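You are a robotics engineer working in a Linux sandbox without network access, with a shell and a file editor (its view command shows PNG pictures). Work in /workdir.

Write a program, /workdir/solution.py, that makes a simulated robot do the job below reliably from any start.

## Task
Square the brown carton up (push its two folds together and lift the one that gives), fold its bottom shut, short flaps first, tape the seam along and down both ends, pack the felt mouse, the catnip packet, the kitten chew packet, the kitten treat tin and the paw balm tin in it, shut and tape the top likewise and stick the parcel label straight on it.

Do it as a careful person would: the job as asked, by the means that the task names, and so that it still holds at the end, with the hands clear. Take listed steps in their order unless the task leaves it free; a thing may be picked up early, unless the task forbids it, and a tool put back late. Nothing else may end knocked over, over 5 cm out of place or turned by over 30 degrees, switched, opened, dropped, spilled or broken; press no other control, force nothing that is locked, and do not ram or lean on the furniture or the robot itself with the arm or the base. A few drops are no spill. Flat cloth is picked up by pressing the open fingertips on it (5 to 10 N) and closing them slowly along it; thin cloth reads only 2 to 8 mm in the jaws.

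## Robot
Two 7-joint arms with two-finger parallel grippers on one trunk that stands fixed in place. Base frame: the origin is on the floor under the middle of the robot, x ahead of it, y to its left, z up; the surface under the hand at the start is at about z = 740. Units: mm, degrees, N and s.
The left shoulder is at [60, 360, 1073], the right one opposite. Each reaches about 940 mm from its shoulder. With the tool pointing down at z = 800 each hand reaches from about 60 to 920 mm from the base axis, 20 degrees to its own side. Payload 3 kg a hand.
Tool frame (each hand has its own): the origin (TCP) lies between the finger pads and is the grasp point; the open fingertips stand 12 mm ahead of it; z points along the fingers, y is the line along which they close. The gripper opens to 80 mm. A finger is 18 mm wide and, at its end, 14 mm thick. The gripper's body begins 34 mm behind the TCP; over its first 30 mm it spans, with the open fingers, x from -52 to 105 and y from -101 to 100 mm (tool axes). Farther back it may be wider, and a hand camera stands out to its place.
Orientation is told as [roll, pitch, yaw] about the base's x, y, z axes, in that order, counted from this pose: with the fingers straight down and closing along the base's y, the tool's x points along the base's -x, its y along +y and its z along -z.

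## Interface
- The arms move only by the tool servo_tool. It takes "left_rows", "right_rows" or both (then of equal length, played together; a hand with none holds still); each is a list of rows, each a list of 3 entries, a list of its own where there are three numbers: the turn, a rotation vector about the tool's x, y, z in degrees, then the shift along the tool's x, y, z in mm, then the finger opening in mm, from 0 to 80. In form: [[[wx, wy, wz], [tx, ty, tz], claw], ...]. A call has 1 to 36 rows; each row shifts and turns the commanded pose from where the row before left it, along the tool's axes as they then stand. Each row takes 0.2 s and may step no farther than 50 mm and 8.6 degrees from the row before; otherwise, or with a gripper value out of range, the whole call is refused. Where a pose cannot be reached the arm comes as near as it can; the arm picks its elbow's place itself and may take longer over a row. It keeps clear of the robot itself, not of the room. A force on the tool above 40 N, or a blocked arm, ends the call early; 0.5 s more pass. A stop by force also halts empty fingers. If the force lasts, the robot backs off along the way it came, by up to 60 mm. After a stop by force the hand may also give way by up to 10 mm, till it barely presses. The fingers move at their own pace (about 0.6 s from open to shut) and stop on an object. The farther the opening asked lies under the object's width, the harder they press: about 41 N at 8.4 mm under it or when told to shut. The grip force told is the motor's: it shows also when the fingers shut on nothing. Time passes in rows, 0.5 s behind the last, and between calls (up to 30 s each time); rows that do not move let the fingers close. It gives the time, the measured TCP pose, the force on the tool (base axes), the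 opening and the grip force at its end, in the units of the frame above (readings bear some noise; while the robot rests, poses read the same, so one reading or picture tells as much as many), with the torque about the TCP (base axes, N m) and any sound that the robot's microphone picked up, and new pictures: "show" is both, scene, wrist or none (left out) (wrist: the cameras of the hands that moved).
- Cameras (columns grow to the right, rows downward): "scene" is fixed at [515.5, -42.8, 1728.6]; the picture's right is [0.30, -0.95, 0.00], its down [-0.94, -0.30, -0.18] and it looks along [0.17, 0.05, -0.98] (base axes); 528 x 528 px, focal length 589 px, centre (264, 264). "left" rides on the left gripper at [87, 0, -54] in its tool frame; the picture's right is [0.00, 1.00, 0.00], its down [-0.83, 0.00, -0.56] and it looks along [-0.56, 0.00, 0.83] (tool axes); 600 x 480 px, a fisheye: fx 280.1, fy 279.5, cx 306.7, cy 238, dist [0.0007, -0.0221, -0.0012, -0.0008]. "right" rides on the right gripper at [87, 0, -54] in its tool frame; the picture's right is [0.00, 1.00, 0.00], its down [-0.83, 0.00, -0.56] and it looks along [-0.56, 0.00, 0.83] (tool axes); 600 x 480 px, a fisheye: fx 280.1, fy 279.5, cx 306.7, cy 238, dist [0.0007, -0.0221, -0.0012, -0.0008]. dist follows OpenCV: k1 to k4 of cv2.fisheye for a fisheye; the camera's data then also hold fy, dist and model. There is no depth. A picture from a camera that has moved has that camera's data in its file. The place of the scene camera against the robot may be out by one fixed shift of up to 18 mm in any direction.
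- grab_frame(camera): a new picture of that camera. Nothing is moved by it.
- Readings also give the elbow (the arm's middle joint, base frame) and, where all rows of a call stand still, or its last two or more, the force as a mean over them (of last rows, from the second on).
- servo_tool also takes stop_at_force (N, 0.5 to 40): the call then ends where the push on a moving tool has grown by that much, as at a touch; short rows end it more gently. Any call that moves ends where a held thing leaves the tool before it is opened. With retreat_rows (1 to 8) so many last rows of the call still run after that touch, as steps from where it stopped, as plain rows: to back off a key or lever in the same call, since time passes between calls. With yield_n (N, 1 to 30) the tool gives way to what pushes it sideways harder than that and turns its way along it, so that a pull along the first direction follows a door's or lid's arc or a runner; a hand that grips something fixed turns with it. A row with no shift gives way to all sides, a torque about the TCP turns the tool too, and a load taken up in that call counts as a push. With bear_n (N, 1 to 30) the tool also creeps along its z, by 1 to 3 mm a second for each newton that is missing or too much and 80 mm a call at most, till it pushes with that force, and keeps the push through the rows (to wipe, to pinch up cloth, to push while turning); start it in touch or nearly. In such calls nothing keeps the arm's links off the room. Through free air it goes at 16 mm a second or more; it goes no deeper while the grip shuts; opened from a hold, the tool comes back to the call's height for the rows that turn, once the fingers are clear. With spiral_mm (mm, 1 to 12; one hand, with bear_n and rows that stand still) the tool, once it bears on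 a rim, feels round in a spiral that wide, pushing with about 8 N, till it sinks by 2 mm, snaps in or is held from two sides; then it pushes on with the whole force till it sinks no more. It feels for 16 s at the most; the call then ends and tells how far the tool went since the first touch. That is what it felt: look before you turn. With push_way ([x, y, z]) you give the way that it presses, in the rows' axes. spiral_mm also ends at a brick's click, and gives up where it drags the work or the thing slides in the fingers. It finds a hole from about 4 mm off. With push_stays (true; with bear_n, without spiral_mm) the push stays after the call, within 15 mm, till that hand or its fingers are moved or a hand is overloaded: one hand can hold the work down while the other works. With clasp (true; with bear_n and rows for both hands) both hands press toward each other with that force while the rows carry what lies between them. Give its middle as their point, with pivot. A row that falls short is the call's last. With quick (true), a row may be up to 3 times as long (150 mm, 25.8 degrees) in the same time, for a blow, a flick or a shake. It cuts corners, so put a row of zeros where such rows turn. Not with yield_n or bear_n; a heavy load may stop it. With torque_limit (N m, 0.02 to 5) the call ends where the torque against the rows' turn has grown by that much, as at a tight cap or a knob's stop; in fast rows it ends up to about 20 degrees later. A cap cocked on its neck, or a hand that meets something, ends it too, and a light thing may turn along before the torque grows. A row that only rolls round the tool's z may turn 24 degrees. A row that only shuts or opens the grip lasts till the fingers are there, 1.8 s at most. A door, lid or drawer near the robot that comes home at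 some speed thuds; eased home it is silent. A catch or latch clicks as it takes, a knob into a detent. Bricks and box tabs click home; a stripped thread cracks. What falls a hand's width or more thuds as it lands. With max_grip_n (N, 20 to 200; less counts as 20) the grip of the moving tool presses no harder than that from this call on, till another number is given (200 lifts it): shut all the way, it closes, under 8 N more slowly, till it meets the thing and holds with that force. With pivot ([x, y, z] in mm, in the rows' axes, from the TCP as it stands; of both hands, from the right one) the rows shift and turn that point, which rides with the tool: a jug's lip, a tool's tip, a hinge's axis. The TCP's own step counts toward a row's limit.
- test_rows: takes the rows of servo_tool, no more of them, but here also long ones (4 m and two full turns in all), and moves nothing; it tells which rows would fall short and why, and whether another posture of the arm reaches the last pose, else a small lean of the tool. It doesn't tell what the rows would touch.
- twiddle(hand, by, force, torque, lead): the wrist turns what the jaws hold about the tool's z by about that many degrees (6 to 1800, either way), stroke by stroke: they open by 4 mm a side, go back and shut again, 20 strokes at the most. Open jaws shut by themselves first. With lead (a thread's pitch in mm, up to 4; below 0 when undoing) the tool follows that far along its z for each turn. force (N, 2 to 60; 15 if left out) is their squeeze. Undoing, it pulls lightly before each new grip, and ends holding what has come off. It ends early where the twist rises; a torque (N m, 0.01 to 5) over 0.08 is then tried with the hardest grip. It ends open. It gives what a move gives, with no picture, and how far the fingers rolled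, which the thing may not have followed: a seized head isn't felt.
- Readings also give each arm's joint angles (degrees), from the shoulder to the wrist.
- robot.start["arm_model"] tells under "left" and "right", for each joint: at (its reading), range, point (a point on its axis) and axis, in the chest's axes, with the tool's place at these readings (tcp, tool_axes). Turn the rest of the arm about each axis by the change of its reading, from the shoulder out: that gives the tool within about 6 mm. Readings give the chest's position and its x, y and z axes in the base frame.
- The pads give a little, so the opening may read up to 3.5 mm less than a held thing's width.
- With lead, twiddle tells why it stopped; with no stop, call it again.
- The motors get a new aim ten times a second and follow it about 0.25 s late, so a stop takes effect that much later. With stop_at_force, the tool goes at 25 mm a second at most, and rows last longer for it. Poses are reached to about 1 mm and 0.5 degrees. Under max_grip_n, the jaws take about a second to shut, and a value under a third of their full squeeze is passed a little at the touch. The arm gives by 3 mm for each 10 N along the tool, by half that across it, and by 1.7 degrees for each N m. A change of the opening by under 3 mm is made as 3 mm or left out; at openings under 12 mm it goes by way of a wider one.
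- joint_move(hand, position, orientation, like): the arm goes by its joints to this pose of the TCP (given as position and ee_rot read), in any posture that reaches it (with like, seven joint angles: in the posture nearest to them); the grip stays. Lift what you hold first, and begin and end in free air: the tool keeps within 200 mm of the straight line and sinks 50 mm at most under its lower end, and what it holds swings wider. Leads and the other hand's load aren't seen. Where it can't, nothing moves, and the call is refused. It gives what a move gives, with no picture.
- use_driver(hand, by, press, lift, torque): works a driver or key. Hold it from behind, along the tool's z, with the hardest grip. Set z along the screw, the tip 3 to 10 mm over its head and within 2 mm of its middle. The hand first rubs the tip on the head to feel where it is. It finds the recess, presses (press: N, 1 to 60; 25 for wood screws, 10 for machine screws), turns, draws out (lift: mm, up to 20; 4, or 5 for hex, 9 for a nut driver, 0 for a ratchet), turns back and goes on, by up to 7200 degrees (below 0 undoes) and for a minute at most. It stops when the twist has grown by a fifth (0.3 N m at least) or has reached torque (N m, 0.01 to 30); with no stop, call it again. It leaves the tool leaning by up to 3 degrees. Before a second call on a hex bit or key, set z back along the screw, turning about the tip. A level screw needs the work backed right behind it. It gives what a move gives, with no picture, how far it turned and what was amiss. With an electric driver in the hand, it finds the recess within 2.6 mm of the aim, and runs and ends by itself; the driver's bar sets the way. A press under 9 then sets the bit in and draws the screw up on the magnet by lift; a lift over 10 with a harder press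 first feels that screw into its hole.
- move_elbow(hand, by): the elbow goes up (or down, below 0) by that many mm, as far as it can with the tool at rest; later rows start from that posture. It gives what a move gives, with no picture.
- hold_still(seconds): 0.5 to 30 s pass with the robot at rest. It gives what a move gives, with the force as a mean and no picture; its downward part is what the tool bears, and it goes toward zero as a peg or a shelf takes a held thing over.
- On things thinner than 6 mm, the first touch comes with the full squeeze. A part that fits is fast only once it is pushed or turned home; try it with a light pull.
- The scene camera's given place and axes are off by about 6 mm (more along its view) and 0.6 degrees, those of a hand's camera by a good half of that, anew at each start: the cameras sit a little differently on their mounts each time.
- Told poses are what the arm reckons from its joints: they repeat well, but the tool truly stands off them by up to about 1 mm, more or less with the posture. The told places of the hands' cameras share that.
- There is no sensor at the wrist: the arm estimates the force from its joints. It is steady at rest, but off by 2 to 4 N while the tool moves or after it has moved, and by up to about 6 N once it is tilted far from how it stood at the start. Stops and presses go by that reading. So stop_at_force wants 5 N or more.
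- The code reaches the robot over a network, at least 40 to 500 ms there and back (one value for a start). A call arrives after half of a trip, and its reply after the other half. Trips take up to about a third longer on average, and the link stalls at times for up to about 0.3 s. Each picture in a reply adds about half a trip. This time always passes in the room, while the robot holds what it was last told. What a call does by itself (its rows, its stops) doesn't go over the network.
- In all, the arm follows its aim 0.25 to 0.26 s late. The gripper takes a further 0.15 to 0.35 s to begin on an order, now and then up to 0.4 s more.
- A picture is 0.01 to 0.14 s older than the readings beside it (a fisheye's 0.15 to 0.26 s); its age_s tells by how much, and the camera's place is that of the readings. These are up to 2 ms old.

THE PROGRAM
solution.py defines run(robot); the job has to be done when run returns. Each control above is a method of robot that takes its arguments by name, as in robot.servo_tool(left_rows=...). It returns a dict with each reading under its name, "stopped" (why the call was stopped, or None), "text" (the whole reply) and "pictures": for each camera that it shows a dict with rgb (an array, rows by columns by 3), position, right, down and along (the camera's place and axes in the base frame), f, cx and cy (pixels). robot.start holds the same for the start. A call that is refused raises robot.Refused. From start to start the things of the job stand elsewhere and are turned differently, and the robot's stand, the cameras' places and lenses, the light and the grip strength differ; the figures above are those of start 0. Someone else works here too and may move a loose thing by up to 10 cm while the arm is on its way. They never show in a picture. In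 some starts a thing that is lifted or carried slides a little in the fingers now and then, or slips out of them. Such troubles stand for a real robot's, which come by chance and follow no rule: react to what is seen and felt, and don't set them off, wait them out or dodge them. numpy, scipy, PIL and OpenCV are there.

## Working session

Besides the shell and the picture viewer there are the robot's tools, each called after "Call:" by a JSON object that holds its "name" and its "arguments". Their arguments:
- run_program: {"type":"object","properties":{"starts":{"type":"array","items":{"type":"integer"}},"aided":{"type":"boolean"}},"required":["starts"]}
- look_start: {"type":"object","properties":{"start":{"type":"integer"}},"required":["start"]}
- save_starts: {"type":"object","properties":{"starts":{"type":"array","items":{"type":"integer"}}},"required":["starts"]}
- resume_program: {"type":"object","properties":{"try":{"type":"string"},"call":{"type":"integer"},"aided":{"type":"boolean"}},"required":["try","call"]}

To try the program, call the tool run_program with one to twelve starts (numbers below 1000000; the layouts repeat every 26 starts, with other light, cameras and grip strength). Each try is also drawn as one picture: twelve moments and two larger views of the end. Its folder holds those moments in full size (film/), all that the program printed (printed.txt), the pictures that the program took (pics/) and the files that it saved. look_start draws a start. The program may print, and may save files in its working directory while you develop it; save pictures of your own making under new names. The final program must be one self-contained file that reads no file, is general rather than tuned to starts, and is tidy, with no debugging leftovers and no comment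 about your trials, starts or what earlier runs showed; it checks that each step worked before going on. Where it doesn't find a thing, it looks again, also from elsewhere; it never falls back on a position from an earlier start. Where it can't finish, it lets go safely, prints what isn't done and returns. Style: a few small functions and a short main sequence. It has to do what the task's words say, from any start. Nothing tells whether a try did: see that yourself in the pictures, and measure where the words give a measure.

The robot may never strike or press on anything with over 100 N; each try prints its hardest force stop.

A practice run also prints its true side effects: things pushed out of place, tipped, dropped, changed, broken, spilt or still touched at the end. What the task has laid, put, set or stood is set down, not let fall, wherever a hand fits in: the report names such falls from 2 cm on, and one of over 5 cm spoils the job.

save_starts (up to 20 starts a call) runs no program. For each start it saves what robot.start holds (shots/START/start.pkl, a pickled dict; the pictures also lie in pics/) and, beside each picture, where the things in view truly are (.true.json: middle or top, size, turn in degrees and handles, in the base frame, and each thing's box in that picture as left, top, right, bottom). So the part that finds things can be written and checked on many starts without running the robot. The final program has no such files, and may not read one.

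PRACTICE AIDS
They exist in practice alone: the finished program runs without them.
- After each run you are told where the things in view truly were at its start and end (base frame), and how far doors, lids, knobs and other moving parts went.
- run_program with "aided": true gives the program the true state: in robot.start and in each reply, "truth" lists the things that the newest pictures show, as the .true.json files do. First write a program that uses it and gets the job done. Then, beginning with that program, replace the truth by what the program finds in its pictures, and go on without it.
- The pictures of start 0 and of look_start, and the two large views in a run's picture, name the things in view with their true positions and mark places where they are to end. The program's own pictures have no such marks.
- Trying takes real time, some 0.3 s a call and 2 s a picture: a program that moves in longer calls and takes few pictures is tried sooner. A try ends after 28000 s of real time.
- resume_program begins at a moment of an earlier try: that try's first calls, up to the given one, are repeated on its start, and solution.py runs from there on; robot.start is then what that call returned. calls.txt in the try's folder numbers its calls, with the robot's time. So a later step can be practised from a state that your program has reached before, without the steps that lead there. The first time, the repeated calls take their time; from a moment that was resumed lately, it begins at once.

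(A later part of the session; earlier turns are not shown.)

```bash
cd /workdir && cat src/c_carton.py
```

```text
# The carton. A standing carton's frame lies in the middle of its upper opening, level with the long flaps' creases.
# Its flaps come in the order near, far, right, left, and their angles count inward.
CARD, FLAP, HALF_L, HALF_W, DEEP = 3.6, 86.5, 111.8, 86.8, 91.0
RIM_BOTTOM_UP, RIM_UPRIGHT = 916.5, 832.5
OPEN, SHUT = (0, 0, 0, -30), (90, 90, 90, 90)
PART_SHUT = ((55, 0, 0, -30), (55, 55, 0, -30), (87, 84, 42, -30), (88, 88, 52, 50))
PLACE = level(581, -115, 0, -20)
POSTURE = {'down': (0, 10, 0, 110, 0, 60, 0), 'left ahead': (78, 38, -23, 113, -111, 64, 68),
           'right across': (-3, 22, 17, 114, 80, 75, 54), 'left clasp': (10, 40, 5, 110, 85, 85, -143),
           'right clasp': (0, 25, 0, 145, 100, 75, -165), 'left upright': (70, 30, -12, 125, -115, 75, -12),
           'left label': (-60, 25, 65, 150, -135, 27, 25)}
Carton = namedtuple('Carton', 'frame skew flaps')
Tube = namedtuple('Tube', 'wall rise')


def left_wall(skew):
    return shift(85 * sin(skew), 85 * cos(skew))


def carton_model(box, skew, upper=(0, 0, 0, 0), lower=0):
    walls = (shift(-110) @ turn(Z, -90 - skew), shift(110) @ turn(Z, 90 - skew), inverse(left_wall(skew)), left_wall(skew) @ turn(Z, 180))
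    blocks = []
    for wall, half, high, angle in zip(walls, (85, 85, 110, 110), (41.5, 41.5, 45.5, 45.5), upper):
        middle = box @ wall @ shift(0, -CARD / 2, -DEEP / 2)
        blocks.append((middle, (half, CARD / 2, high)))
        for end, bend in ((1, angle), (-1, 180 - lower)):
            blocks.append((middle @ shift(z=end * high) @ turn(X, -bend) @ shift(z=FLAP / 2), (half - 2.5, CARD / 2, FLAP / 2)))
    return solid(*blocks)


def on_long_wall(x, y, yaw, skew):
    """The frame of the carton that lies on a long wall, whose middle is at x, y."""
    return level(x, y, TABLE + CARD, yaw) @ frame(axes=np.column_stack([-Y, Z, -X])) @ left_wall(skew) @ shift(z=DEEP / 2)


def on_end_wall(x, y, yaw, skew):
    return level(x, y, TABLE + 110 + CARD, yaw) @ turn(Y, -90) @ turn(Z, skew)


def tube_model(x, y, yaw, skew):
    return carton_model(on_long_wall(x, y, yaw, skew), skew)


def left_flap_tip(box, skew, yaw):
    return level(*apply(box @ left_wall(skew), (0, CARD / 2, FLAP)), yaw)


def spot(pose):
    return (*pose[:2, 3], heading(pose))


def see_tube(arms, near=None):
    """The lying carton: the frame of its lower long wall and the angle by which its short walls have risen."""
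    def finder(views):
        found = (None, 0)
        if near:
            guesses = around((*spot(near.wall), 90 - near.rise), CORNERS * (6, 6, 2))
            found = best_fit(views, tube_model, guesses, (8, 8, 3, min(7, near.rise / 4)))
        for rise, sure in ((near.rise if near else 2, 0.14), *((rise, 0.125) for rise in (2, 10, 22, 38, 55, 72))):
            if found[1] < sure:
                guesses = grid(range(560, 840, 50), range(-200, 130, 50), (-20, -2, 16, 34), (90 - rise,))
                found = max(found, best_fit(views, tube_model, guesses, (22, 22, 7, min(7, rise / 4))), key=lambda found: found[1])
                print('   tube search', rise, found)  # DEV
        QUALITY[0] = found[1]  # DEV
        return found[0] if found[1] > 0.12 else None

    x, y, yaw, skew = find(arms, 'lying carton', finder, HANDS)
    return Tube(level(x, y, TABLE, yaw), 90 - skew)


def see_box(arms, box, flaps, free, busy=(), skew=None):
    """The standing carton, which is thought to be near `box`, with its flaps as in `flaps` or in one of its rows."""
    upright = box[2, 3] < RIM_BOTTOM_UP - 1

    def model(x, y, yaw, skew, *flaps):
        return carton_model(level(x, y, box[2, 3], yaw), skew, flaps, 90 * upright)

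    guesses = [(*spot(box), (-2 if upright else 2) if skew is None else skew, *row) for row in np.atleast_2d(flaps)]
    spread = (8, 8, 3, 1.5 if skew is None else 4) + (2 if flaps is SHUT else 7,) * 4
    found = find(arms, 'carton', lambda views: locate(views, model, guesses, spread, 0.13), free, busy)
    return Carton(level(*found[:2], box[2, 3], found[2]), found[3], found[4:])


def confirm_box(arms, box, flaps, free):
    """A look from a poorer place only counts if the carton has clearly moved."""
    seen = see_box(arms, box, flaps, free).frame
    return seen if np.linalg.norm((seen - box)[:2, 3]) > 7 or abs(heading(seen) - heading(box)) > 4 else box


def fold_fingers(wall, left, right, squeeze, lean_left, lean_right):
    """The hands at the two folds, which have risen by the angles `left` and `right` about the crease between them."""
    crease, poses = wall @ shift(0, -110, CARD), {}
    for h, side, length, rise, lean, tip in (('left', 1, 220, left, lean_left, 10.6), ('right', -1, 170, right, lean_right, 9.6)):
        fold = length * (side * Y * cos(rise) + Z * sin(rise)) - side * squeeze * Y
        poses[h] = crease @ hand(fold, -Z * cos(lean) - side * Y * sin(lean), side * Y, (-9 - CARD * sin(max(left, right)), 0, tip))
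    return poses


def first_touch(tube, squeeze):
    """The numbers for the fingers on the carton as it lies. The left ones lean out, so that they push at the crease itself."""
    return 0, max(0, tube.rise - 2), squeeze, max(4, tube.rise - 44), min(0, tube.rise - 17)


def lack_of_room(tube, blocks):
    """The shift of the lying carton that lets the hands get at both its folds."""
    outlines = [hand_outline(pose, 50) for pose in fold_fingers(tube.wall, *first_touch(tube, -4)).values()]
    corners = apply(tube.wall, grid((-132, 132), (110, -110 - 170 * cos(tube.rise)), (CARD,)))

    def cost(way):
        tight = np.interp([gap(outline + way, blocks) for outline in outlines], (2, 5, 10), (30, 4, 0)).sum()
        return tight + np.linalg.norm(way) / 12 + max(0, -gap(corners + way, blocks)) / 3

    print('   room', [round(gap(outline, blocks)) for outline in outlines], round(gap(corners, blocks)))  # DEV
    if gap(np.vstack(outlines), blocks) > 2.5:
        return 0 * X
    return min(grid(range(-72, 73, 8), range(-90, 91, 3), (0,)), key=cost)


def draw_aside(arms, tube, way):
    """The nearer hand presses on the carton's upper crease and slides it."""
    rise = max(0, tube.rise - 2)
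    crease = tube.wall @ shift(0, 110 - 170 * cos(rise), 2 * CARD + 170 * sin(rise))
    h, other, side = ('left', 'right', 1) if crease[1, 3] > -40 else ('right', 'left', -1)
    arms.go(**{other: hand((680, crease[1, 3] - 300 * side, 1020), -Z, -side * Y)})
    arms.go(**{h: [(crease @ hand(z * Z, -Z, side * Y, TIP), 50) for z in (130, 20)]})
    arms.touch(h, 45, 3)
    arms.nudge(3, **{h: way + 4 * unit(way)})
    arms.nudge(**{h: 130 * Z})


def reach_folds(arms, tube, blocks):
    """Hover over the carton's folds, once there is room at both."""
    for _ in range(6):
        way = lack_of_room(tube, blocks)
        print('   way', way)  # DEV
        if way.any():
            draw_aside(arms, tube, way)
        expected = Tube(frame(way) @ tube.wall, tube.rise)
        arms.go(**{h: (shift(z=130) @ pose, 50) for h, pose in fold_fingers(expected.wall, 0, tube.rise, -8, -15, -15).items()})
        tube = see_tube(arms, expected)
        if np.linalg.norm((tube.wall - expected.wall)[:3, 3]) < 12 and not lack_of_room(tube, blocks).any():
            return tube
    raise Trouble("the fingers find no room at the carton's folds")


def seat_fingers(arms, h, tube):
    """Feel a hand down into the gap beside its fold."""
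    for slack in (4, 1.5, 7, -1):
        pose = fold_fingers(tube.wall, *first_touch(tube, -slack))[h]
        arms.go(15, **{h: shift(z=15) @ pose})
        arms.move(1.5, feel=6, **{h: pose})
        show(arms, 'seat %.1f' % slack, (h,))  # DEV
        if (arms.pose(h) - pose)[2, 3] < 2:
            return
    raise Trouble("the fingers do not get down beside the carton's fold")


def bend_creases(arms, tube, goal):
    """Push the two folds together, lift the one that gives and bend the creases past square, as they spring back."""
    arms.go(25, **{h: shift(z=50) @ pose for h, pose in fold_fingers(tube.wall, *first_touch(tube, -4)).items()})
    for h in HANDS:
        seat_fingers(arms, h, tube)
    # Each key holds its rows, how far the carton has been drawn to its goal, and the numbers for the fingers.
    keys = ((0, 0, 0, 0, -2, 4, -15), (7, 0, 0, 0, 11, 4, -15), (10, 0, 0, 4, 12, 4, -10), (6, 0, 0, 10, 10, 4, -3), (7, 0, 0, 20, 8, 4, 0),
            (8, 0.4, 2, 35, 7, 4, 0), (10, 1, 2, 50, 4, 5, 0), (10, 1, 25, 60, 2, 15, 5), (12, 1, 58, 62, 1, 18, 15), (8, 1, 66, 72, 1, 28, 24),
            (3, 1, 66, 72, 1, 28, 24), (8, 1, 58, 62, 0, 18, 15), (8, 1, 32, 74, 0, 30, 15), (8, 1, 12, 86, 0, 36, 15))
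    states = np.vstack([np.linspace(a[1:], b[1:], b[0] + 1)[1:] for a, b in zip(keys, keys[1:])])
    poses = [fold_fingers(between(tube.wall, goal, state[0]), *np.maximum(state[1:], first_touch(tube, -2))) for state in states]
    arms.move(**{h: [pose[h] for pose in poses] for h in HANDS})
    arms.nudge(2, left=12 * Y + 4 * Z, right=2 * Z - 3 * Y)
    arms.nudge(left=20 * Y + 120 * Z)
    arms.nudge(4, right=5 * Z - 40 * Y)
    arms.nudge(right=120 * Z - 100 * Y)


def square_up(arms, work):
    arms.go(left=hand((680, 130, 1020), -Z, Y), right=hand((680, -200, 1020), -Z, -Y))
    work.tube = see_tube(arms)
    if work.tube.rise < 60:
        goal = level(660, min(-105, work.label[1, 3] - 395), TABLE, 0)
        bend_creases(arms, reach_folds(arms, work.tube, work.blocks), goal)
        arms.go(left=(hand((600, 40, 1060)), 80), right=(hand((640, -340, 1060)), 80))
        work.tube = see_tube(arms, Tube(goal, 73))
    if work.tube.rise < 60:
        raise Trouble('the carton does not stay square')


def pinch_flap(arms, grip, posture, approach, squeeze):
    arms.jump('left', frame(approach) @ grip, POSTURE[posture])
    arms.go(left=[(shift(-75, 0, approach[2] / 3) @ grip, 70), shift(-60) @ grip])
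    arms.move(15, left=grip)
    if not 1 < arms.jaws('left', 0, grip=squeeze) < 7:
        raise Trouble('the flap is not in the fingers')


def stand_on_end(arms, grip, rim, camera, skew):
    """Tip the carton up by the pinched flap and set it down at its place."""
    way = []
    for part in np.linspace(0, 1, 16)[1:]:
        height = TABLE + (rim + 63.5 - TABLE) * sin(90 * part) + (grip[2, 3] - TABLE) * cos(90 * part) + min(130 * part, 25)
        way.append(shift(*grip[:2, 3] + part * ((650, -40) - grip[:2, 3]), height) @ turn(Y, 90 * part) @ frame(axes=grip[:3, :3]))
    arms.move(left=way)
    show(arms, 'up', q=True)  # DEV
    goal = PLACE @ turn(Z, 0.4 * (skew - np.clip(skew, -2.3, 2.3))) @ shift(z=rim)
    held = goal @ left_wall(skew) @ hand((0, CARD / 2, 72), -Z, camera)
    arms.move(angle=7, left=shift(z=28) @ held, right=(goal @ hand((30, -240, 200), -Z, -Y), 0))
    for last in (False, False, True):
        arms.move(10, left=held)
        arms.touch('left', 25)
        carton = see_box(arms, goal, (0, 0, 0, 0), ('right',), ('left',), skew)
        if last or np.linalg.norm((goal - carton.frame)[:2, 3]) < 8 and abs(heading(carton.frame) - heading(goal)) < 2:
            return carton
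        arms.nudge(5, left=14 * Z)
        held = between(carton.frame, goal, 0.75) @ inverse(carton.frame) @ arms.aim['left']


def splay_flap(arms, carton):
    """Bend the pinched left flap outward, while the right hand holds the carton down."""
    crease = carton.frame @ left_wall(carton.skew) @ shift(y=CARD / 2)
    steady = carton.frame @ inverse(left_wall(carton.skew)) @ hand((25, -CARD / 2, FLAP), -Z, -Y, TIP)
    pinched = inverse(crease) @ arms.aim['left']
    arms.go(right=[shift(z=z) @ steady for z in (70, 10)])
    arms.touch('right', 20, 2)
    show(arms, 'down %s' % pinched[:3, 3])  # DEV
    arms.move(left=[crease @ turn(X, -bend) @ pinched for bend in (*np.linspace(0, 65, 13), 65, *np.linspace(65, 35, 5))])
    arms.jaws('left', 30)
    arms.move(left=arms.aim['left'] @ shift(z=-70))
    arms.go(right=[shift(z=50) @ steady, crease @ hand((15, -420, 190), -Z, -Y)])
    return carton._replace(flaps=OPEN)


def stand_bottom_up(arms, work):
    """Take the lying carton by its upper flap and stand it on its top flaps."""
    arms.go(left=(hand((600, 40, 1060)), 80), right=(hand((640, -340, 1060)), 80))
    wall, rise = see_tube(arms, work.tube)
    grip = left_flap_tip(on_long_wall(*spot(wall), 90 - rise), 90 - rise, heading(wall)) @ hand((25, 0, 0), X, Y)
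    pinch_flap(arms, grip, 'left ahead', (-50, 60, 110), 40)
    carton = stand_on_end(arms, grip, RIM_BOTTOM_UP, -X, 91 - rise)
    work.carton = splay_flap(arms, carton)


def lay_on_end_wall(arms, work):
    """Clasp the bottom-up carton between the hands and lay it on its far wall, with its opening toward the robot."""
    def clasp(part, slack=0.0, rise=0.0):
        angle = 90 * part
        height = TABLE + 175.6 * sin(angle) + 158 * cos(angle) + min(150 * part, 12, 150 - 150 * part) + rise
        middle = level(*(start[:2, 3] + part * ((715, -120) - start[:2, 3])), height, heading(start) * (1 - part)) @ turn(Y, angle)
        return {h: middle @ hand(side * (HALF_W + CARD / 2 + slack) * Y, -side * Y, -Z, TIP) for h, side in zip(HANDS, (1, -1))}

    arms.travel('left', work.carton.frame @ hand((0, 250, 170), -Z, Y))
    arms.travel('right', work.carton.frame @ hand((100, -200, 170), -Z, -Y))
    start = confirm_box(arms, work.carton.frame, SHUT, HANDS) @ shift(-62, 0, -18.5)
    for h, opening in zip(HANDS, (0, 50)):
        arms.jump(h, clasp(0, 60, 170)[h], POSTURE[h + ' clasp'])
        arms.go(**{h: (clasp(0, 40, 60)[h], opening)})
    arms.go(**clasp(0, 12))
    arms.move(3, **clasp(0, -5))
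    show(arms, 'clasp')  # DEV
    poses = [clasp(0, -5, 4)] + [clasp(part, -5, 4) for part in np.linspace(0, 1, 21)[1:]]
    arms.move(15, **{h: [pose[h] for pose in poses] for h in HANDS})
    arms.move(2, **clasp(1, -5, -2))
    show(arms, 'down')  # DEV
    arms.move(3, **clasp(1, 10, -2))
    arms.go(**{h: [clasp(1, 50, 20)[h], clasp(1, 70, 200)[h]] for h in HANDS})
    arms.jump('right', hand((680, -400, 1100)), POSTURE['down'])


def stand_upright(arms, work):
    """Take the lying carton by its left flap and stand it on its bottom."""
    def model(x, y, yaw, skew):
        return carton_model(on_end_wall(x, y, yaw, skew), skew, lower=90)

    arms.go(left=hand((560, 50, 1120)))
    x, y, yaw, skew = find(arms, 'carton on its end', lambda views: locate(views, model, [(643, -119, 0, -2)], (10, 8, 3, 1.5), 0.16), ('left',))
    grip = left_flap_tip(on_end_wall(x, y, yaw, skew), skew, yaw) @ hand((25, 0, 0), X, Z)
    pinch_flap(arms, grip, 'left upright', (-90, 40, 170), 200)
    work.carton = splay_flap(arms, stand_on_end(arms, grip, RIM_UPRIGHT, X, -2.3))


def flap_edge(crease, inward, angle, reach=FLAP):
    """A point on the outer face of a flap that is folded in by `angle`."""
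    return crease + reach * (Z * cos(angle) + inward * sin(angle)) + CARD / 2 * (Z * sin(angle) - inward * cos(angle))


def press_and_roll(first, last):
    """Pairs of flap angle and depth of pressing: the pads bear on the flap's edge and take it over by friction."""
    first = first * (abs(first) > 5)
    angles = [a for a in (3, 6, 10, 15, 21, 28, 35, 45, 55, 65, 75, 85, 95, 104, 112) if first < a <= last]
    depths = np.interp([first] + angles, (0, 14, 30, 50), (5, 4.5, 2, 0.5))
    return [(first, depths[0] - short) for short in (25, 13, 7, 4, 2, 0)] + list(zip(angles, depths[1:]))


def fold_short_flap(arms, h, carton):
    """The left hand takes the near flap, the right hand the far one."""
    end, camera = (-1, Y) if h == 'left' else (1, Y * cos(32) - X * sin(32))

    def fingers(angle, depth):
        point = flap_edge(end * HALF_L * X - 4 * Z, -end * X, angle, FLAP - depth) + 3 * end * X
        return box @ hand(point + Z * 15 * np.tan(np.radians(max(0, angle - 90))), -Z, camera, TIP)

    arms.travel(h, carton.frame @ hand((30 * end, 5 - 5 * end, 160), -Z, camera), 0)
    box, skew, flaps = see_box(arms, carton.frame, carton.flaps, (h,), skew=carton.skew)
    start = flaps[HANDS.index(h)]
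    if start < 42:
        keys = press_and_roll(start, 112)
        arms.go(**{h: fingers(keys[0][0], -35)})
        arms.move(**{h: [fingers(*key) for key in keys] + [fingers(112, 0.5)] * 2
                     + [fingers(angle, 0) for angle in (95, 78, 62)] + [shift(z=z) @ fingers(55, 0) for z in (5, 40, 75)]})
        flaps[HANDS.index(h)] = 55
    arms.go(**{h: box @ (hand((-60, 300, 180), -Z, Y) if h == 'left' else hand((45, -200, 200)))})
    return Carton(box, None, flaps)


def fold_right_flap(arms, box, start):
    """The left hand holds both short flaps down till the right long flap has come over them."""
    def on_edge(angle, depth):
        dip = max(0, angle - 35)
        point = flap_edge(45 * X - HALF_W * Y, Y, angle, FLAP - depth)
        return box @ hand(point, Y * cos(dip) - Z * sin(dip), Z, (-9, 0, 0))

    hold, keys = box @ hand((0, 14, -4.2), -Z, Y, TIP), press_and_roll(start, 35)
    arms.go(left=(shift(z=80) @ hold, 80), right=(on_edge(keys[0][0], -40), 0))
    arms.move(left=[(shift(z=z) @ hold, np.interp(z, (0, 12, 40), (62, 64, 80))) for z in np.linspace(72, 0, 10)])
    arms.move(right=[on_edge(*key) for key in keys])
    arms.move(left=[hold @ shift(out, 0, -up) for up, out in ((10, 0), (25, 3), (45, 8), (70, 15), (100, 25), (130, 40))])
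    arms.move(left=box @ hand((-75, 100, 170)), right=[on_edge(48, 0.5)])
    arms.move(right=[on_edge(angle, 0.5) for angle in (56, 64, 72, 80, 80, 80)]
              + [on_edge(angle, -1) for angle in (72, 64, 56, 48, 40)] + [on_edge(30, -12), on_edge(15, -20)])


def shut_long_flaps(arms, carton):
    """The right hand lays its flap down; the left one brings the other over and stays, holding the seam."""
    def on_face(angle):
        return box @ hand(flap_edge(90 * X - HALF_W * Y, Y, angle, 55), Y * sin(35) - Z * cos(35), Z, BACK_EDGE)

    def astride(angle):
        crease = HALF_W * Y - 82 * X
        point = flap_edge(crease, -Y, angle, 62) if angle > 0 else crease + 62 * Z + (CARD / 2 - FLAP * sin(angle)) * Y
        return box @ hand(point - 25 * Y, -Z, -X, TIP)

    box = carton.frame
    arms.move(right=[along(box, 0, -25, 25) @ on_face(35)] + [on_face(a) for a in (25, 35, 45, 55, 65, 75, 83, 88, 91, 94)])
    box = see_box(arms, box, (90, 90, 89, carton.flaps[3]), ('left',)).frame
    arms.go(left=(shift(z=45) @ astride(-45), 50))
    arms.move(15, left=[astride(angle) for angle in np.linspace(-45, 90, 19)])
    arms.nudge(2, left=-4 * Z)
    show(arms, 'shut')  # DEV
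    arms.move(right=[along(box, 0, -out, up) @ on_face(94) for out, up in ((20, 40), (150, 140))])
    arms.go(right=box @ hand((170, -30, 120)))
    box, _, flaps = see_box(arms, box, (SHUT, (90, 90, 55, 88), (90, 90, 88, 50), (90, 90, 55, -30)), ('right',), ('left',))
    if min(flaps[2:]) < 75:
        raise Trouble('the long flaps are not held shut')
    return box


def shut_flaps(arms, carton):
    """Fold in the flaps that are still open, the short ones first."""
    for h in HANDS:
        carton = fold_short_flap(arms, h, carton)
    arms.jump('right', carton.frame @ hand((45, -230, 160), Y, Z), POSTURE['right across'])
    arms.go(left=(carton.frame @ hand((0, 14, 150), -Z, Y), 80))
    carton = see_box(arms, carton.frame, carton.flaps, ('left',))
    if carton.flaps[2] < 25:
        if min(carton.flaps[:2]) < 42:
            raise Trouble('a short flap does not stay folded')
        fold_right_flap(arms, carton.frame, carton.flaps[2])
        carton = see_box(arms, carton.frame, (87, 84, 38, carton.flaps[3]), ('left',))
    else:
        arms.go(left=carton.frame @ hand((-75, 100, 170)))
    if carton.flaps[2] < 25:
        raise Trouble('a long flap does not stay folded')
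    return shut_long_flaps(arms, carton)


def slide_to_place(arms, box):
    """The hand that holds the seam down draws the carton to where the other can reach both its ends with the tape gun."""
    for _ in range(3):
        way = apply(PLACE, -250 * X) - apply(box, -250 * X)
        way = way * (1, 0.7, 0)
        if np.linalg.norm(way) < 7:
            break
        arms.nudge(4, left=way)
        box = see_box(arms, frame(way) @ box, SHUT, ('right',), ('left',)).frame
    return box
```

```bash
cd /workdir && cat src/d_tape.py src/e_pack.py
```

```text
# The tape gun. Its frame lies in its roller: x toward the nose, y toward the roll.
GUN_GRIP = hand((-186, 33.5, -9), X * sin(12) - Z * cos(12), -X)
GUN_WEIGHT, GIVE = 3.0, 0.3
BLUE = (112, 150)
OVER_GUN = hand((700, -430, 1000))


def gun_model(x, y, yaw):
    gun = level(x, y, 779, yaw)
    edges, blocks = solid((gun @ shift(-229.5, 34.5), (64, 10, 13)))
    return np.vstack([edges, ring(gun @ shift(-102.5, 59, 24), 55), ring(gun @ shift(-102.5, 59, 25), 37.5), ring(gun @ shift(2.5, 1, 26), 12)]), blocks


def see_gun(arms):
    def finder(views):
        hubs = [patch for patch in views[0].patches(BLUE, 0.72, 803) if 55 < patch[4] <= patch[3] < 95]
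        guesses = [spot(level(*hub[:2], 0, yaw) @ shift(105, -58)) for hub in hubs[:2] for yaw in range(-60, 61, 10)]
        found, quality = best_fit(views, gun_model, guesses, (5, 7, 4)) if guesses else (None, 0)
        QUALITY[0] = quality  # DEV
        return level(*found[:2], 779, found[2]) if quality > 0.2 else None

    return find(arms, 'tape gun', finder, ('right',))


def take_gun(arms):
    arms.travel('right', OVER_GUN, 55)
    gun = home_in(see_gun(arms), lambda gun: arms.go(right=shift(z=110) @ gun @ GUN_GRIP), lambda: see_gun(arms))
    arms.go(right=shift(z=50) @ gun @ GUN_GRIP)
    arms.move(15, right=gun @ GUN_GRIP)
    if not 18 < arms.jaws('right', 0, grip=200) < 26:
        raise Trouble('the tape gun is not in the fingers')
    arms.nudge(10, right=60 * Z)
    arms.nudge(right=230 * Z)


def put_gun_back(arms, gun):
    grip = gun @ GUN_GRIP
    arms.move(right=shift(z=280) @ grip)
    arms.move(right=shift(z=25) @ grip)
    arms.move(3, feel=7, right=shift(z=-2) @ grip)
    arms.jaws('right', 55)
    arms.nudge(right=150 * Z)


def tape_seam(arms, box):
    """Start on the far wall, roll along the seam and down the near wall, and tear the tape off."""
    end = HALF_L + CARD / 2

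    def roller(x, z, pitch, y=0):
        return box @ shift(x, y, CARD / 2 + z) @ turn(Y, 90 - pitch) @ turn(X, 90) @ GUN_GRIP

    def to(*keys, step=5):
        """Lead the roller through the keys, and tell by how much it is held back from the last."""
        arms.heard = ''
        arms.move(step, right=[roller(*key) for key in keys])
        back = (inverse(box) @ (arms.pose('right') - arms.aim['right']) @ inverse(GUN_GRIP))[:3, 3]
        print('  roller', np.array(keys[-1]), back, 'F', arms.force('right'), arms.last['right_moment'], 'w', arms.width('right'), arms.heard[6:], np.round(arms.last['right_joint angles']).astype(int)[[3, 6]])  # DEV
        return back

    def roll_on_top(stops, z):
        for x in stops:
            to((x, z, 0), step=8)
            push = (arms.force('right')[2] + GUN_WEIGHT + (arms.pose('right') - arms.aim['right'])[2, 3] / GIVE) / 2
            z += np.clip((11 - push) * -GIVE, -3.5, 2)
        return z

    def roll_on_wall(side, pitch, z, last):
        """Press till the arm gives or the gun begins to prise the jaws open, and keep that up while rolling."""
        x, width = end + 18, arms.width('right')
        free = to((side * x, z, pitch))[0]
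        while side * (last - z) > 0:
            back = side * (to((side * x, z, pitch), step=4)[0] - free)
            firm = back > 2.8 or arms.width('right') > width + 0.5
            x, z = x - np.clip(3.8 - back, 0, 1 if firm else 2.5), z + side * (7 if firm else 0.5)
            if x < end - 8:
                raise Trouble("the roller does not meet the carton's end")
        to((side * x, last, pitch), step=4)
        return x

    arms.go(right=[roller(150, 90, 0), roller(140, -5, -25), roller(138, -38, -46)])
    x = roll_on_wall(1, -46, -38, -9)
    to((x + 4, 0, -46), (x + 3, 11, -46), (end, 17, -40), (end - 6, 17, -5))
    z = roll_on_top([end - 10] * 3 + [70, 32], 11)
    arms.nudge(10, left=30 * Z)
    arms.go(left=[box @ hand((-60, 110, 70)), box @ hand((30, 230, 110), -Z, Y)])
    top = roll_on_top([-10, -60, -end + 6], z)
    to((-end + 2, top + 6, 10), (-end - 8, top + 5, 30), (-end - 18, 10, 52), (-end - 22, -2, 52), (-end - 22, -14, 52))
    hold = box @ hand((62, 0, CARD / 2), -Z, Y, TIP)
    arms.go(left=[shift(z=60) @ hold, shift(z=8) @ hold])
    arms.touch('left', 20, 4.5)
    show(arms, 'hold')  # DEV
    roll_on_wall(-1, 52, -15, -42)
    to((-end - 35, -42, 52), (-end - 48, -10, 35, -20), (-end - 48, 35, 10, -105), step=25)
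    arms.nudge(20, left=50 * Z)
    arms.go(left=box @ hand((30, 230, 110), -Z, Y))
    arms.go(right=roller(-60, 90, 0, -180))


def bare_places(arms, box):
    """Look at both ends of the carton; gives its frame and the parts of the seam that have no tape."""
    def taped(view, points, aside):
        tone = [sample(view.tone, view.project(apply(box, points + y * Y))) for y in (-aside, aside, -55, 55)]
        yellow = [part[:, 1] - part[:, 2] for part in tone]
        print('    tape', np.minimum(*yellow[:2]) - np.minimum(*yellow[2:]) * 1)  # DEV
        return (np.minimum(*yellow[:2]) - np.minimum(*yellow[2:]) > 0.2).all()

    arms.travel('left', box @ hand((-110, 0, 70), -Z, -X), 80)
    arms.travel('right', box @ hand((110, 0, 70), -Z, X), 80)
    box, bare = see_box(arms, box, SHUT, HANDS).frame, []
    for h, end, name in (('left', -1, 'near'), ('right', 1, 'far')):
        view = look(arms, h)
        if not taped(view, grid(end * np.arange(0, 101, 20), (0,), (CARD / 2,)), 9):
            bare.append('the %s half of the seam' % name)
        if not taped(view, grid((end * (HALF_L + CARD / 2),), (0,), (-12, -22, -32)), 5):
            bare.append('the %s end' % name)
    return box, bare


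def shut_and_tape(arms, work):
    carton, work.carton = work.carton, work.carton._replace(flaps=(OPEN, *PART_SHUT, SHUT))
    box = slide_to_place(arms, shut_flaps(arms, carton))
    work.carton = work.carton._replace(frame=box, skew=None)
    take_gun(arms)
    tape_seam(arms, box)
    put_gun_back(arms, work.gun)
    box, bare = bare_places(arms, box)
    work.carton = work.carton._replace(frame=box)
    if bare:
        raise Trouble('there is no tape on ' + ' and '.join(bare))


# The goods. A thing's frame lies in the middle of its top, x along its length.
Good = namedtuple('Good', 'name shape hues length width height grip_along grip_depth squeeze row pitch lean push_to top', defaults=[None])
GOODS = (Good('felt mouse', 'soft', (35, 75), 68, 28, 25, 0, 8, 28, -1, 0, 0, 58),
         Good('catnip packet', 'block', (165, 235), 84, 44, 32, 8, 3, 4, -1, 0, 26, -58),
         Good('kitten chew packet', 'block', (287, 335), 74, 50, 34, 7, 3, 4, -1, 8, 0, 0),
         Good('kitten treat tin', 'round', (73, 97), 50, 50, 42, 3, 3, 5, 1, 12, 24, -52),
         Good('paw balm tin', 'round', (250, 287), 42, 42, 28, 3, 3, 5, 1, 12, 0, 0))
BOARD, FLOOR = 750.0, -84.5
LOOKOUTS = (hand((760, 250, 990)), hand((620, 130, 990), -Z, Y), hand((760, 0, 1020), -Z, X), hand((560, 330, 1020), -Z, X))


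def goods_board(label):
    return label @ shift(117, -42, -90), (170, 110, 15)


def good_block(good):
    return good.top @ shift(z=-good.height / 2), np.array([good.length, good.width, good.height]) / 2


def good_model(good, z, x, y, yaw):
    top = level(x, y, z, yaw)
    middle, half = good_block(good._replace(top=top))
    if good.shape == 'block':
        return solid((middle, half))
    if good.length == good.width:
        return np.vstack([ring(top, half[0] + rim) for rim in (-2, 0.5)]), ()
    return np.vstack([ring(middle @ shift(y=side * half[1]) @ turn(X, 90), half[0]) for side in (1, -1)]), [(middle, half * (0.8, 1, 0.8))]


def spot_good(views, good, label):
    """The thing as it stands, or lies on its side, on its board or on the table. The mouse is told by its colour alone."""
    patches = [(patch, base) for base in (BOARD, TABLE) for patch in views[0].patches(good.hues, 0.32, base + 0.6 * good.height)[:4]
               if patch[0] > 475 and -200 < patch[1] < 450 and patch[3] < 130
               and (gap([(*patch[:2], TABLE)], [goods_board(label)]) < 0) == (base == BOARD)]
    if good.shape == 'soft':
        return next((good._replace(top=level(*patch[:2], base + good.height, patch[2]))
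                     for patch, base in patches if 55 < patch[3] < 85 and 20 < patch[4] < 40), None)
    best, least = None, 0.13
    for way, trust in ((good, 1), (good._replace(width=good.height, height=good.width), 0.8)):
        offsets = grid((-15, 0, 15), (-15, 0, 15), (0, 90)) if way.length > way.width else np.zeros((1, 3))
        for patch, base in patches:
            (x, y, yaw), quality = best_fit(views, partial(good_model, way, base + way.height), around(patch[:3], offsets), (7, 7, 8))
            FITS.append((round(trust, 1), round(x), round(y), round(yaw), round(float(quality), 2)))  # DEV
            if trust * quality > least:
                best, least = way._replace(top=level(x, y, base + way.height, yaw)), trust * quality
    QUALITY[0] = least  # DEV
    return best


def things_about(arms, goods, label):
    """The blocks of the label's feeder and of those goods that the left hand sees."""
    views = [look(arms, 'left')]
    seen = [spot_good(views, good, label) for good in goods]
    return [good_block(good) for good in seen if good] + list(feeder_model(*spot(label))[1])


def carton_blocks(box):
    return [(box, (114, 89, 93)), (box @ shift(0, 110, 55), (112, 24, 24))]


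def overreach(pose):
    """By how much the left wrist would lie too far from its shoulder."""
    arm = apply(inverse(pose), (60, 360, 1073)) + 207 * Z
    return max(0, np.hypot(arm[2], np.hypot(*arm[:2]) - 88) - 710)


def choose_grip(good, blocks):
    """The grip that is in reach, keeps the hand clear on its way and is least askew."""
    def pose(yaw, askew, roll, pitch):
        middle = good.top @ turn(Z, yaw) @ shift(good.grip_along, 0, -good.grip_depth)
        return middle @ turn(Z, askew) @ turn(X, roll) @ turn(Y, pitch) @ hand((0, 0, 0), -Z, X)

    def cost(angles):
        grip = pose(*angles)
        twist = abs((heading(grip) + 50) % 360 - 180)
        outline = apply(grip, swept)
        return (10 * max(0, 7 - gap(outline, blocks)) + np.linalg.norm(angles[1:] - (0, 0, good.pitch)) + 200 * (outline[:, 2].min() < base)
                + twist / 20 + 5 * max(0, twist - 150) + 10 * overreach(grip))

    base = good.top[2, 3] - good.height
    swept = np.vstack([hand_outline(shift(z=-back), good.width + 22) for back in (0, 40, 85, 130)])
    if good.length == good.width:
        choices = grid(range(0, 360, 15), (0,), (-14, -7, 0, 7, 14), range(-42, 43, 6))
    else:
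        choices = grid((0, 180), range(-30, 31, 10), range(-25, 26, 5), (-40, -30, -20, -10, 0, 12, 25, 40))
    best = min(choices, key=cost)
    print('   choice', best, round(gap(apply(pose(*best), swept), blocks)), good.top[:3, 3], good.height)  # DEV
    return pose(*best)


def search(arms, good, label):
    for place in LOOKOUTS:
        arms.travel('left', place, 80)
        seen = spot_good([look(arms, 'left')], good, label)
        report(arms, good.name, seen and seen.top)  # DEV
        if seen:
            return seen
    raise Trouble('the %s cannot be found' % good.name)


def pick(arms, good, label, blocks):
    """Take the thing up, and tell how it lay."""
    def see():
        return find(arms, good.name, lambda views: spot_good(views, good, label), ('left',))

    def hover(seen):
        grip = choose_grip(seen, blocks)
        above = shift(-1.3 * overreach(grip @ shift(z=-130))) @ grip @ shift(z=-130)
        high = shift(min(0, 790 - above[0, 3]), 0, 985 - above[2, 3]) @ above
        if np.linalg.norm(swing(inverse(above) @ arms.aim['left'])) + np.linalg.norm((above - arms.aim['left'])[:3, 3]) > 40:
            arms.nudge(left=max(0, 970 - arms.aim['left'][2, 3]) * Z + min(0, 790 - arms.aim['left'][0, 3]) * X)
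            arms.travel('left', high, seen.width + 22)
        arms.go(left=(above, seen.width + 22))
        return grip, above, high

    seen = home_in(search(arms, good, label), hover, see, lambda seen: seen.top)
    grip, above, high = hover(seen)
    arms.go(left=grip @ shift(z=-45))
    if arms.move(12, feel=10, left=grip):
        raise Trouble('the hand met something on its way to the ' + good.name)
    for width in (seen.width, seen.height):
        if not arms.holds('left') or arms.claw['left'] > seen.width:
            arms.jaws('left', max(0, width - good.squeeze), grip=20)
    print('   grip', arms.width('left'), arms.last['left_grip_force'])  # DEV
    if not arms.holds('left') or arms.width('left') > max(seen.width, seen.height) + 6:
        raise Trouble('the %s is not well in the fingers' % good.name)
    arms.move(10, left=grip @ shift(z=-40))
    arms.move(25, left=[above, high])
    return seen


def inside(box, good, height, lean=0.0, x=0.0):
    """The hand in a thing's row. It only fits into the carton lengthwise and in the middle, with its camera over the other row."""
    aside = np.interp(height, (12, 27, 36), (0, 4, 10))
    tilt = turn(Y, lean) @ shift(z=-67) @ turn(X, good.row * good.pitch)
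    return box @ shift(x, good.row * (22.5 + 0.85 * good.pitch) + aside, height + 67 * cos(lean)) @ tilt @ hand((0, 0, 0), -Z, -good.row * Y)


def put_in(arms, good, box):
    """Lower the thing till it stands, and let go. If it touches too soon, it is tried once more after a new look."""
    rest = FLOOR + max(26 if good.row < 0 else 31, (good.height - good.grip_depth) * cos(good.lean) + good.width / 2 * sin(good.lean))
    x = 0 if good.lean else 4
    arms.travel('left', inside(box, good, 150), step=25)
    for highest in (rest + 12, -10):
        box = confirm_box(arms, box, OPEN, ('left',))
        way = [inside(box, good, height) for height in (130, 60, 36, 27, 12, 0)]
        arms.go(left=way[0])
        if not arms.move(12, feel=8, left=way[1:] + [inside(box, good, max(-20, rest + 22), good.lean), inside(box, good, rest + 12, good.lean, x)]):
            arms.move(2, feel=5, left=inside(box, good, rest, good.lean, x))
        show(arms, 'rest %.1f' % (rest + box[2, 3]), ('left',), q=True)  # DEV
        if not arms.holds('left'):
            raise Trouble('the %s has slipped' % good.name)
        if (arms.pose('left') - box)[2, 3] < highest:
            arms.jaws('left', max(good.width, arms.width('left')) + 8)
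            arms.move(20, left=inside(box, good, max(-20, rest + 26), good.lean))
            return box
        arms.move(15, left=[pose for pose in way[::-1] if pose[2, 3] > arms.aim['left'][2, 3]] + [inside(box, good, 150)])
        box = see_box(arms, box, OPEN, ('left',)).frame
    raise Trouble('the %s does not go into the carton' % good.name)


def make_room(arms, good, box):
    """Put the shut fingers down beside the thing, and push it to its end of the carton by opening them."""
    opening, (lean, first, last) = 2 * (abs(good.push_to) - 18), (26, 0, 4) if good.push_to > 0 else (0, 4, -4)
    arms.move(left=[(inside(box, good, -15, lean, first), 0)] * 2)
    if not arms.move(8, feel=8, left=inside(box, good, FLOOR + 29, lean, first)):
        arms.move(left=[(inside(box, good, FLOOR + 29, lean * (1 - part), first + (last - first) * part), part * opening) for part in np.linspace(0.1, 1, 10)])
        show(arms, 'swept', ('left',), q=True)  # DEV
        arms.move(left=(inside(box, good, FLOOR + 29), opening - 20))


def lies_in(arms, work, good):
    """Look into the carton, from the left hand's place above it, and tell whether the thing is there."""
    work.carton = see_box(arms, work.carton.frame, OPEN, ('left',))._replace(skew=None)
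    packed(arms, work.carton.frame)  # DEV
    patches = look(arms, 'left').patches(good.hues, 0.42, RIM_UPRIGHT + FLOOR + good.height)
    places = [apply(inverse(work.carton.frame), (*patch[:2], 0))[:2] for patch in patches if patch[3] * patch[4] > good.length * good.width / 4]
    print('   in box', good.name, places, np.array([patch[3:] for patch in patches]).ravel())  # DEV
    return any((np.abs(place) < (110, 85)).all() for place in places)


def pack(good, arms, work):
    arms.go(right=hand((640, -480, 1080), -Z, -Y))
    if good.name in work.touched:
        arms.travel('left', inside(work.carton.frame, good, 150), 80)
        if lies_in(arms, work, good):
            return
    work.touched.add(good.name)
    arms.travel('left', LOOKOUTS[0], 80)
    others = things_about(arms, [other for other in GOODS if other.name not in work.touched], work.label)
    good = pick(arms, good, work.label, others + carton_blocks(work.carton.frame) + [goods_board(work.label)])
    box = put_in(arms, good, work.carton.frame)
    if good.push_to:
        make_room(arms, good, box)
    arms.move(20, left=[inside(box, good, height) for height in (-15, 0, 12, 27, 36, 60)])
    arms.move(left=inside(box, good, 150))
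    if not lies_in(arms, work, good):
        raise Trouble('the %s is not in the carton' % good.name)
```

```bash
cd /workdir && cat src/f_label.py src/z_main.py; cat ed.py rs.py
```

```text
# The label. Its frame lies in its middle, x toward the end that is not overhanging.
LABEL_HALF, LABEL_ROW = 57.0, -43.0
SLOPE = X * cos(50) - Z * sin(50)
OVER_FEEDER = hand((600, 290, 1000))
LABEL_FACE = grid(range(-15, 51, 5), range(-30, 31, 10), (0,))


def feeder_model(x, y, yaw):
    label = level(x, y, 825, yaw)
    return solid((label, (LABEL_HALF, 38, 0.01)), (label @ shift(32, 0, -39), (53, 60, 36)))


def see_label(arms):
    def finder(views):
        found = locate(views, feeder_model, [(600, 290, 0)], (20, 20, 5), 0.35)
        label = None if found is None else level(*found[:2], 825, found[2])
        return label if label is not None and views[0].pale(apply(label, LABEL_FACE)) else None

    return find(arms, 'label', finder, ('left',))


def take_label(arms, label):
    """Pinch the end that overhangs the feeder and peel the label off."""
    pinch = label @ hand((9 - LABEL_HALF, 0, 10), SLOPE, Y)
    arms.jump('left', shift(-30, 0, 120) @ pinch, POSTURE['left label'])
    arms.go(left=(along(label, -40, 0, 20) @ pinch, 40))
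    arms.go(step=8, left=along(label, -40) @ pinch)
    if arms.move(5, feel=8, left=pinch):
        raise Trouble('the hand met something on its way to the label')
    arms.move(left=[(pinch, 12)] * 3 + [(shift(z=3) @ pinch, 0)] * 3, grip=200)
    arms.jaws('left', 0)
    show(arms, 'pinch', ('left',))  # DEV
    for x, z in ((8, 22), (15, 40), (45, 95)):
        with suppress(Trouble):  # The jaws shut only as the label bends into them, which the robot may take for a loss.
            arms.move(6, left=along(label, x, 0, z) @ pinch)
    arms.go(left=shift(z=150) @ pinch)
    if look(arms, 'left').pale(apply(label, LABEL_FACE)):
        raise Trouble('the label has not come off its feeder')


def stick_label(arms, box):
    """Lay the hanging label on the front flap from its far end, hold it there while the fingers come off the glue, and press it on."""
    def held(angle, chord=99, rise=0):
        return box @ hand((LABEL_HALF + 5 - chord * cos(angle), LABEL_ROW + 1, CARD / 2 + rise + chord * sin(angle)), SLOPE, Y, TIP)

    def presser(x, z, lean=0):
        return box @ hand((x, LABEL_ROW, CARD / 2 + z), -Z * cos(lean) - X * sin(lean), X, (9, 0, 12))

    arms.go(left=[held(61, 102, 70), held(61, 102, 15)])
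    arms.move(3, left=held(61, 102, -2))
    arms.move(5, left=[held(angle) for angle in (55, 48, 40, 32, 25, 18, 12)])
    arms.travel('right', box @ hand((130, -130, 130), -Z, X), 44)
    arms.go(right=[presser(90, 60, 25), presser(50, 8, 25)])
    arms.touch('right', 20, 2)
    depth = (arms.aim['right'] - presser(50, 0, 25))[2, 3]
    show(arms, 'held %.1f' % depth, q=True)  # DEV
    arms.jaws('left', 14)
    arms.move(3, left=along(box, -30) @ arms.aim['left'])
    arms.go(left=[along(box, -30, y, z) @ arms.aim['left'] for y, z in ((0, 60), (330, 150))])
    arms.nudge(right=15 * Z)
    arms.move(6, right=[presser(x, z) for x in np.linspace(58, -40, 7) for z in (8, 8, 3, depth, depth, depth, 8, 8)])
    show(arms, 'dabbed', q=True)  # DEV
    arms.go(right=box @ hand((60, -43, 130), -Z, X))


def check_label(arms, box):
    def model(x, y, yaw):
        return solid((level(x, y, box[2, 3] + CARD, yaw), (LABEL_HALF, 38, 0.01)))

    label = find(arms, 'label on the carton', lambda views: locate(views, model, [spot(box @ shift(y=LABEL_ROW))], (10, 10, 4), 0.35), ('right',))
    x, y, yaw = spot(inverse(see_box(arms, box, SHUT, ('right',)).frame) @ level(*label[:2], 0, label[2]))
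    print('   label at', x, y, yaw)  # DEV
    if abs(yaw) > 6 or np.hypot(x, y - LABEL_ROW) > 25:
        raise Trouble('the label sits askew on the carton')


def label_box(arms, work):
    arms.travel('right', hand((680, -400, 1000), -Z, -Y), 80)
    arms.travel('left', OVER_FEEDER, 80)
    take_label(arms, see_label(arms))
    arms.travel('right', work.carton.frame @ hand((110, -20, 110), -Z, X))
    box = confirm_box(arms, work.carton.frame, SHUT, ('right',))
    arms.travel('right', hand((680, -400, 1000), -Z, -Y))
    stick_label(arms, box)
    peek(arms, 'labelled', ('right',))  # DEV
    check_label(arms, box)


def survey(arms, work):
    """Calibrate the cameras, and find the label, the tape gun and what else stands about."""
    arms.go(**{h: (frame((*arms.aim[h][:2, 3], 1060), arms.aim[h][:3, :3]), 80) for h in HANDS})
    first = {h: calibrate(arms, h) for h in HANDS}
    arms.go(left=OVER_FEEDER, right=OVER_GUN)
    for h in HANDS:
        arms.camera_offset[h] = max(first[h], calibrate(arms, h), key=lambda found: found[1])[0]
    print('  cal', arms.camera_offset)  # DEV
    work.label, work.gun = see_label(arms), see_gun(arms)
    boards = [goods_board(work.label), (work.gun @ shift(-136.5, 51, -44), (170, 80, 15))]
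    work.blocks = boards + things_about(arms, GOODS, work.label)


def raise_hand(arms, h):
    back = arms.aim[h] @ shift(z=-50 * (not arms.holds(h)))
    with suppress(Trouble):
        arms.go(20, **{h: [back, shift(z=max(0, 1080 - back[2, 3])) @ back]})


def let_go(arms, work, h):
    if arms.holds(h) and h == 'right':
        raise_hand(arms, h)
        put_gun_back(arms, work.gun)
    elif arms.holds(h):
        arms.move(5, feel=6, left=shift(z=TABLE + 14 - arms.aim[h][2, 3]) @ arms.aim[h])
    if arms.holds(h) or arms.claw[h] < 1:
        arms.jaws(h, min(80, arms.width(h) + 14))


def draw_back(arms, work):
    """Take the load off the hands, set down what they hold and bring them up to either side."""
    arms.aim = {h: arms.pose(h) for h in HANDS}
    with suppress(Trouble):
        arms.nudge(3, **{h: 12 * unit(arms.force(h)) if np.linalg.norm(arms.force(h)) > 5 else 0 * Z for h in HANDS})
    for h in sorted(HANDS, key=lambda h: (arms.holds(h), -arms.aim[h][2, 3])):
        for _ in range(2):
            with suppress(Trouble):
                let_go(arms, work, h)
        raise_hand(arms, h)
        with suppress(Trouble):
            arms.jump(h, hand((600, 380 if h == 'left' else -380, 1100)), POSTURE['down'])


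def insist(arms, work, name, step):
    """Do a step; after a mishap the hands draw back and it starts anew from what they then see."""
    for _ in range(5):
        checkpoint(arms, work, name)  # DEV
        try:
            step(arms, work)
            return True
        except Trouble as why:
            fail(arms, why)  # DEV
            print('While trying to %s: %s.' % (name, why))
            draw_back(arms, work)
            if any(map(arms.holds, HANDS)):
                break
    return False


def run(robot):
    arms, work = Arms(robot), SimpleNamespace(touched=set())
    steps = [('look round', survey),
             ('square the carton up', square_up),
             ('stand it bottom up', stand_bottom_up),
             ('shut and tape its bottom', shut_and_tape),
             ('lay it over', lay_on_end_wall),
             ('stand it upright', stand_upright),
             *[('pack the ' + good.name, partial(pack, good)) for good in GOODS],
             ('shut and tape its top', shut_and_tape),
             ('stick the label on', label_box)]
    while steps and insist(arms, work, *steps[0]):
        steps.pop(0)
    if steps:
        print('Not done: %s.' % ', '.join(name for name, _ in steps))
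    else:
        draw_back(arms, work)
        print('The parcel is done.')
def sub(f,a,b):
    f='src/'+f+'.py'; s=open(f).read(); assert s.count(a)==1,(f,a,s.count(a)); open(f,'w').write(s.replace(a,b))
def cut(f,a,b,new):
    f='src/'+f+'.py'; s=open(f).read(); i=s.index(a); j=s.index(b,i+1) if b else len(s); open(f,'w').write(s[:i]+new+s[j:])
#!/usr/bin/env python3
# rs.py run count [extra.py] -> solution.py that goes on from that step's checkpoint
import sys,base64,os
d=open('runs/%s/ck%s.pkl'%(sys.argv[1].replace('_','_start'),sys.argv[2]),'rb').read()
s=open('src/z_main.py').read()
s=s.replace("    while steps and insist","""    import base64; name, state, arms.camera_offset, arms.claw = pickle.loads(base64.b64decode(%r))
    vars(work).update(state)
    if 'carton' in state: work.carton = Carton(*state['carton'])
    if 'tube' in state: work.tube = Tube(*state['tube'])
    steps = steps[[n for n, _ in steps].index(name):][:%s]
    while steps and insist"""%(base64.b64encode(d),os.environ.get('N','99')))
if len(sys.argv)>3: s+='\n'+open(sys.argv[3]).read()
open('t_x.py','w').write(s); os.system('sh b.sh t_x.py')
```

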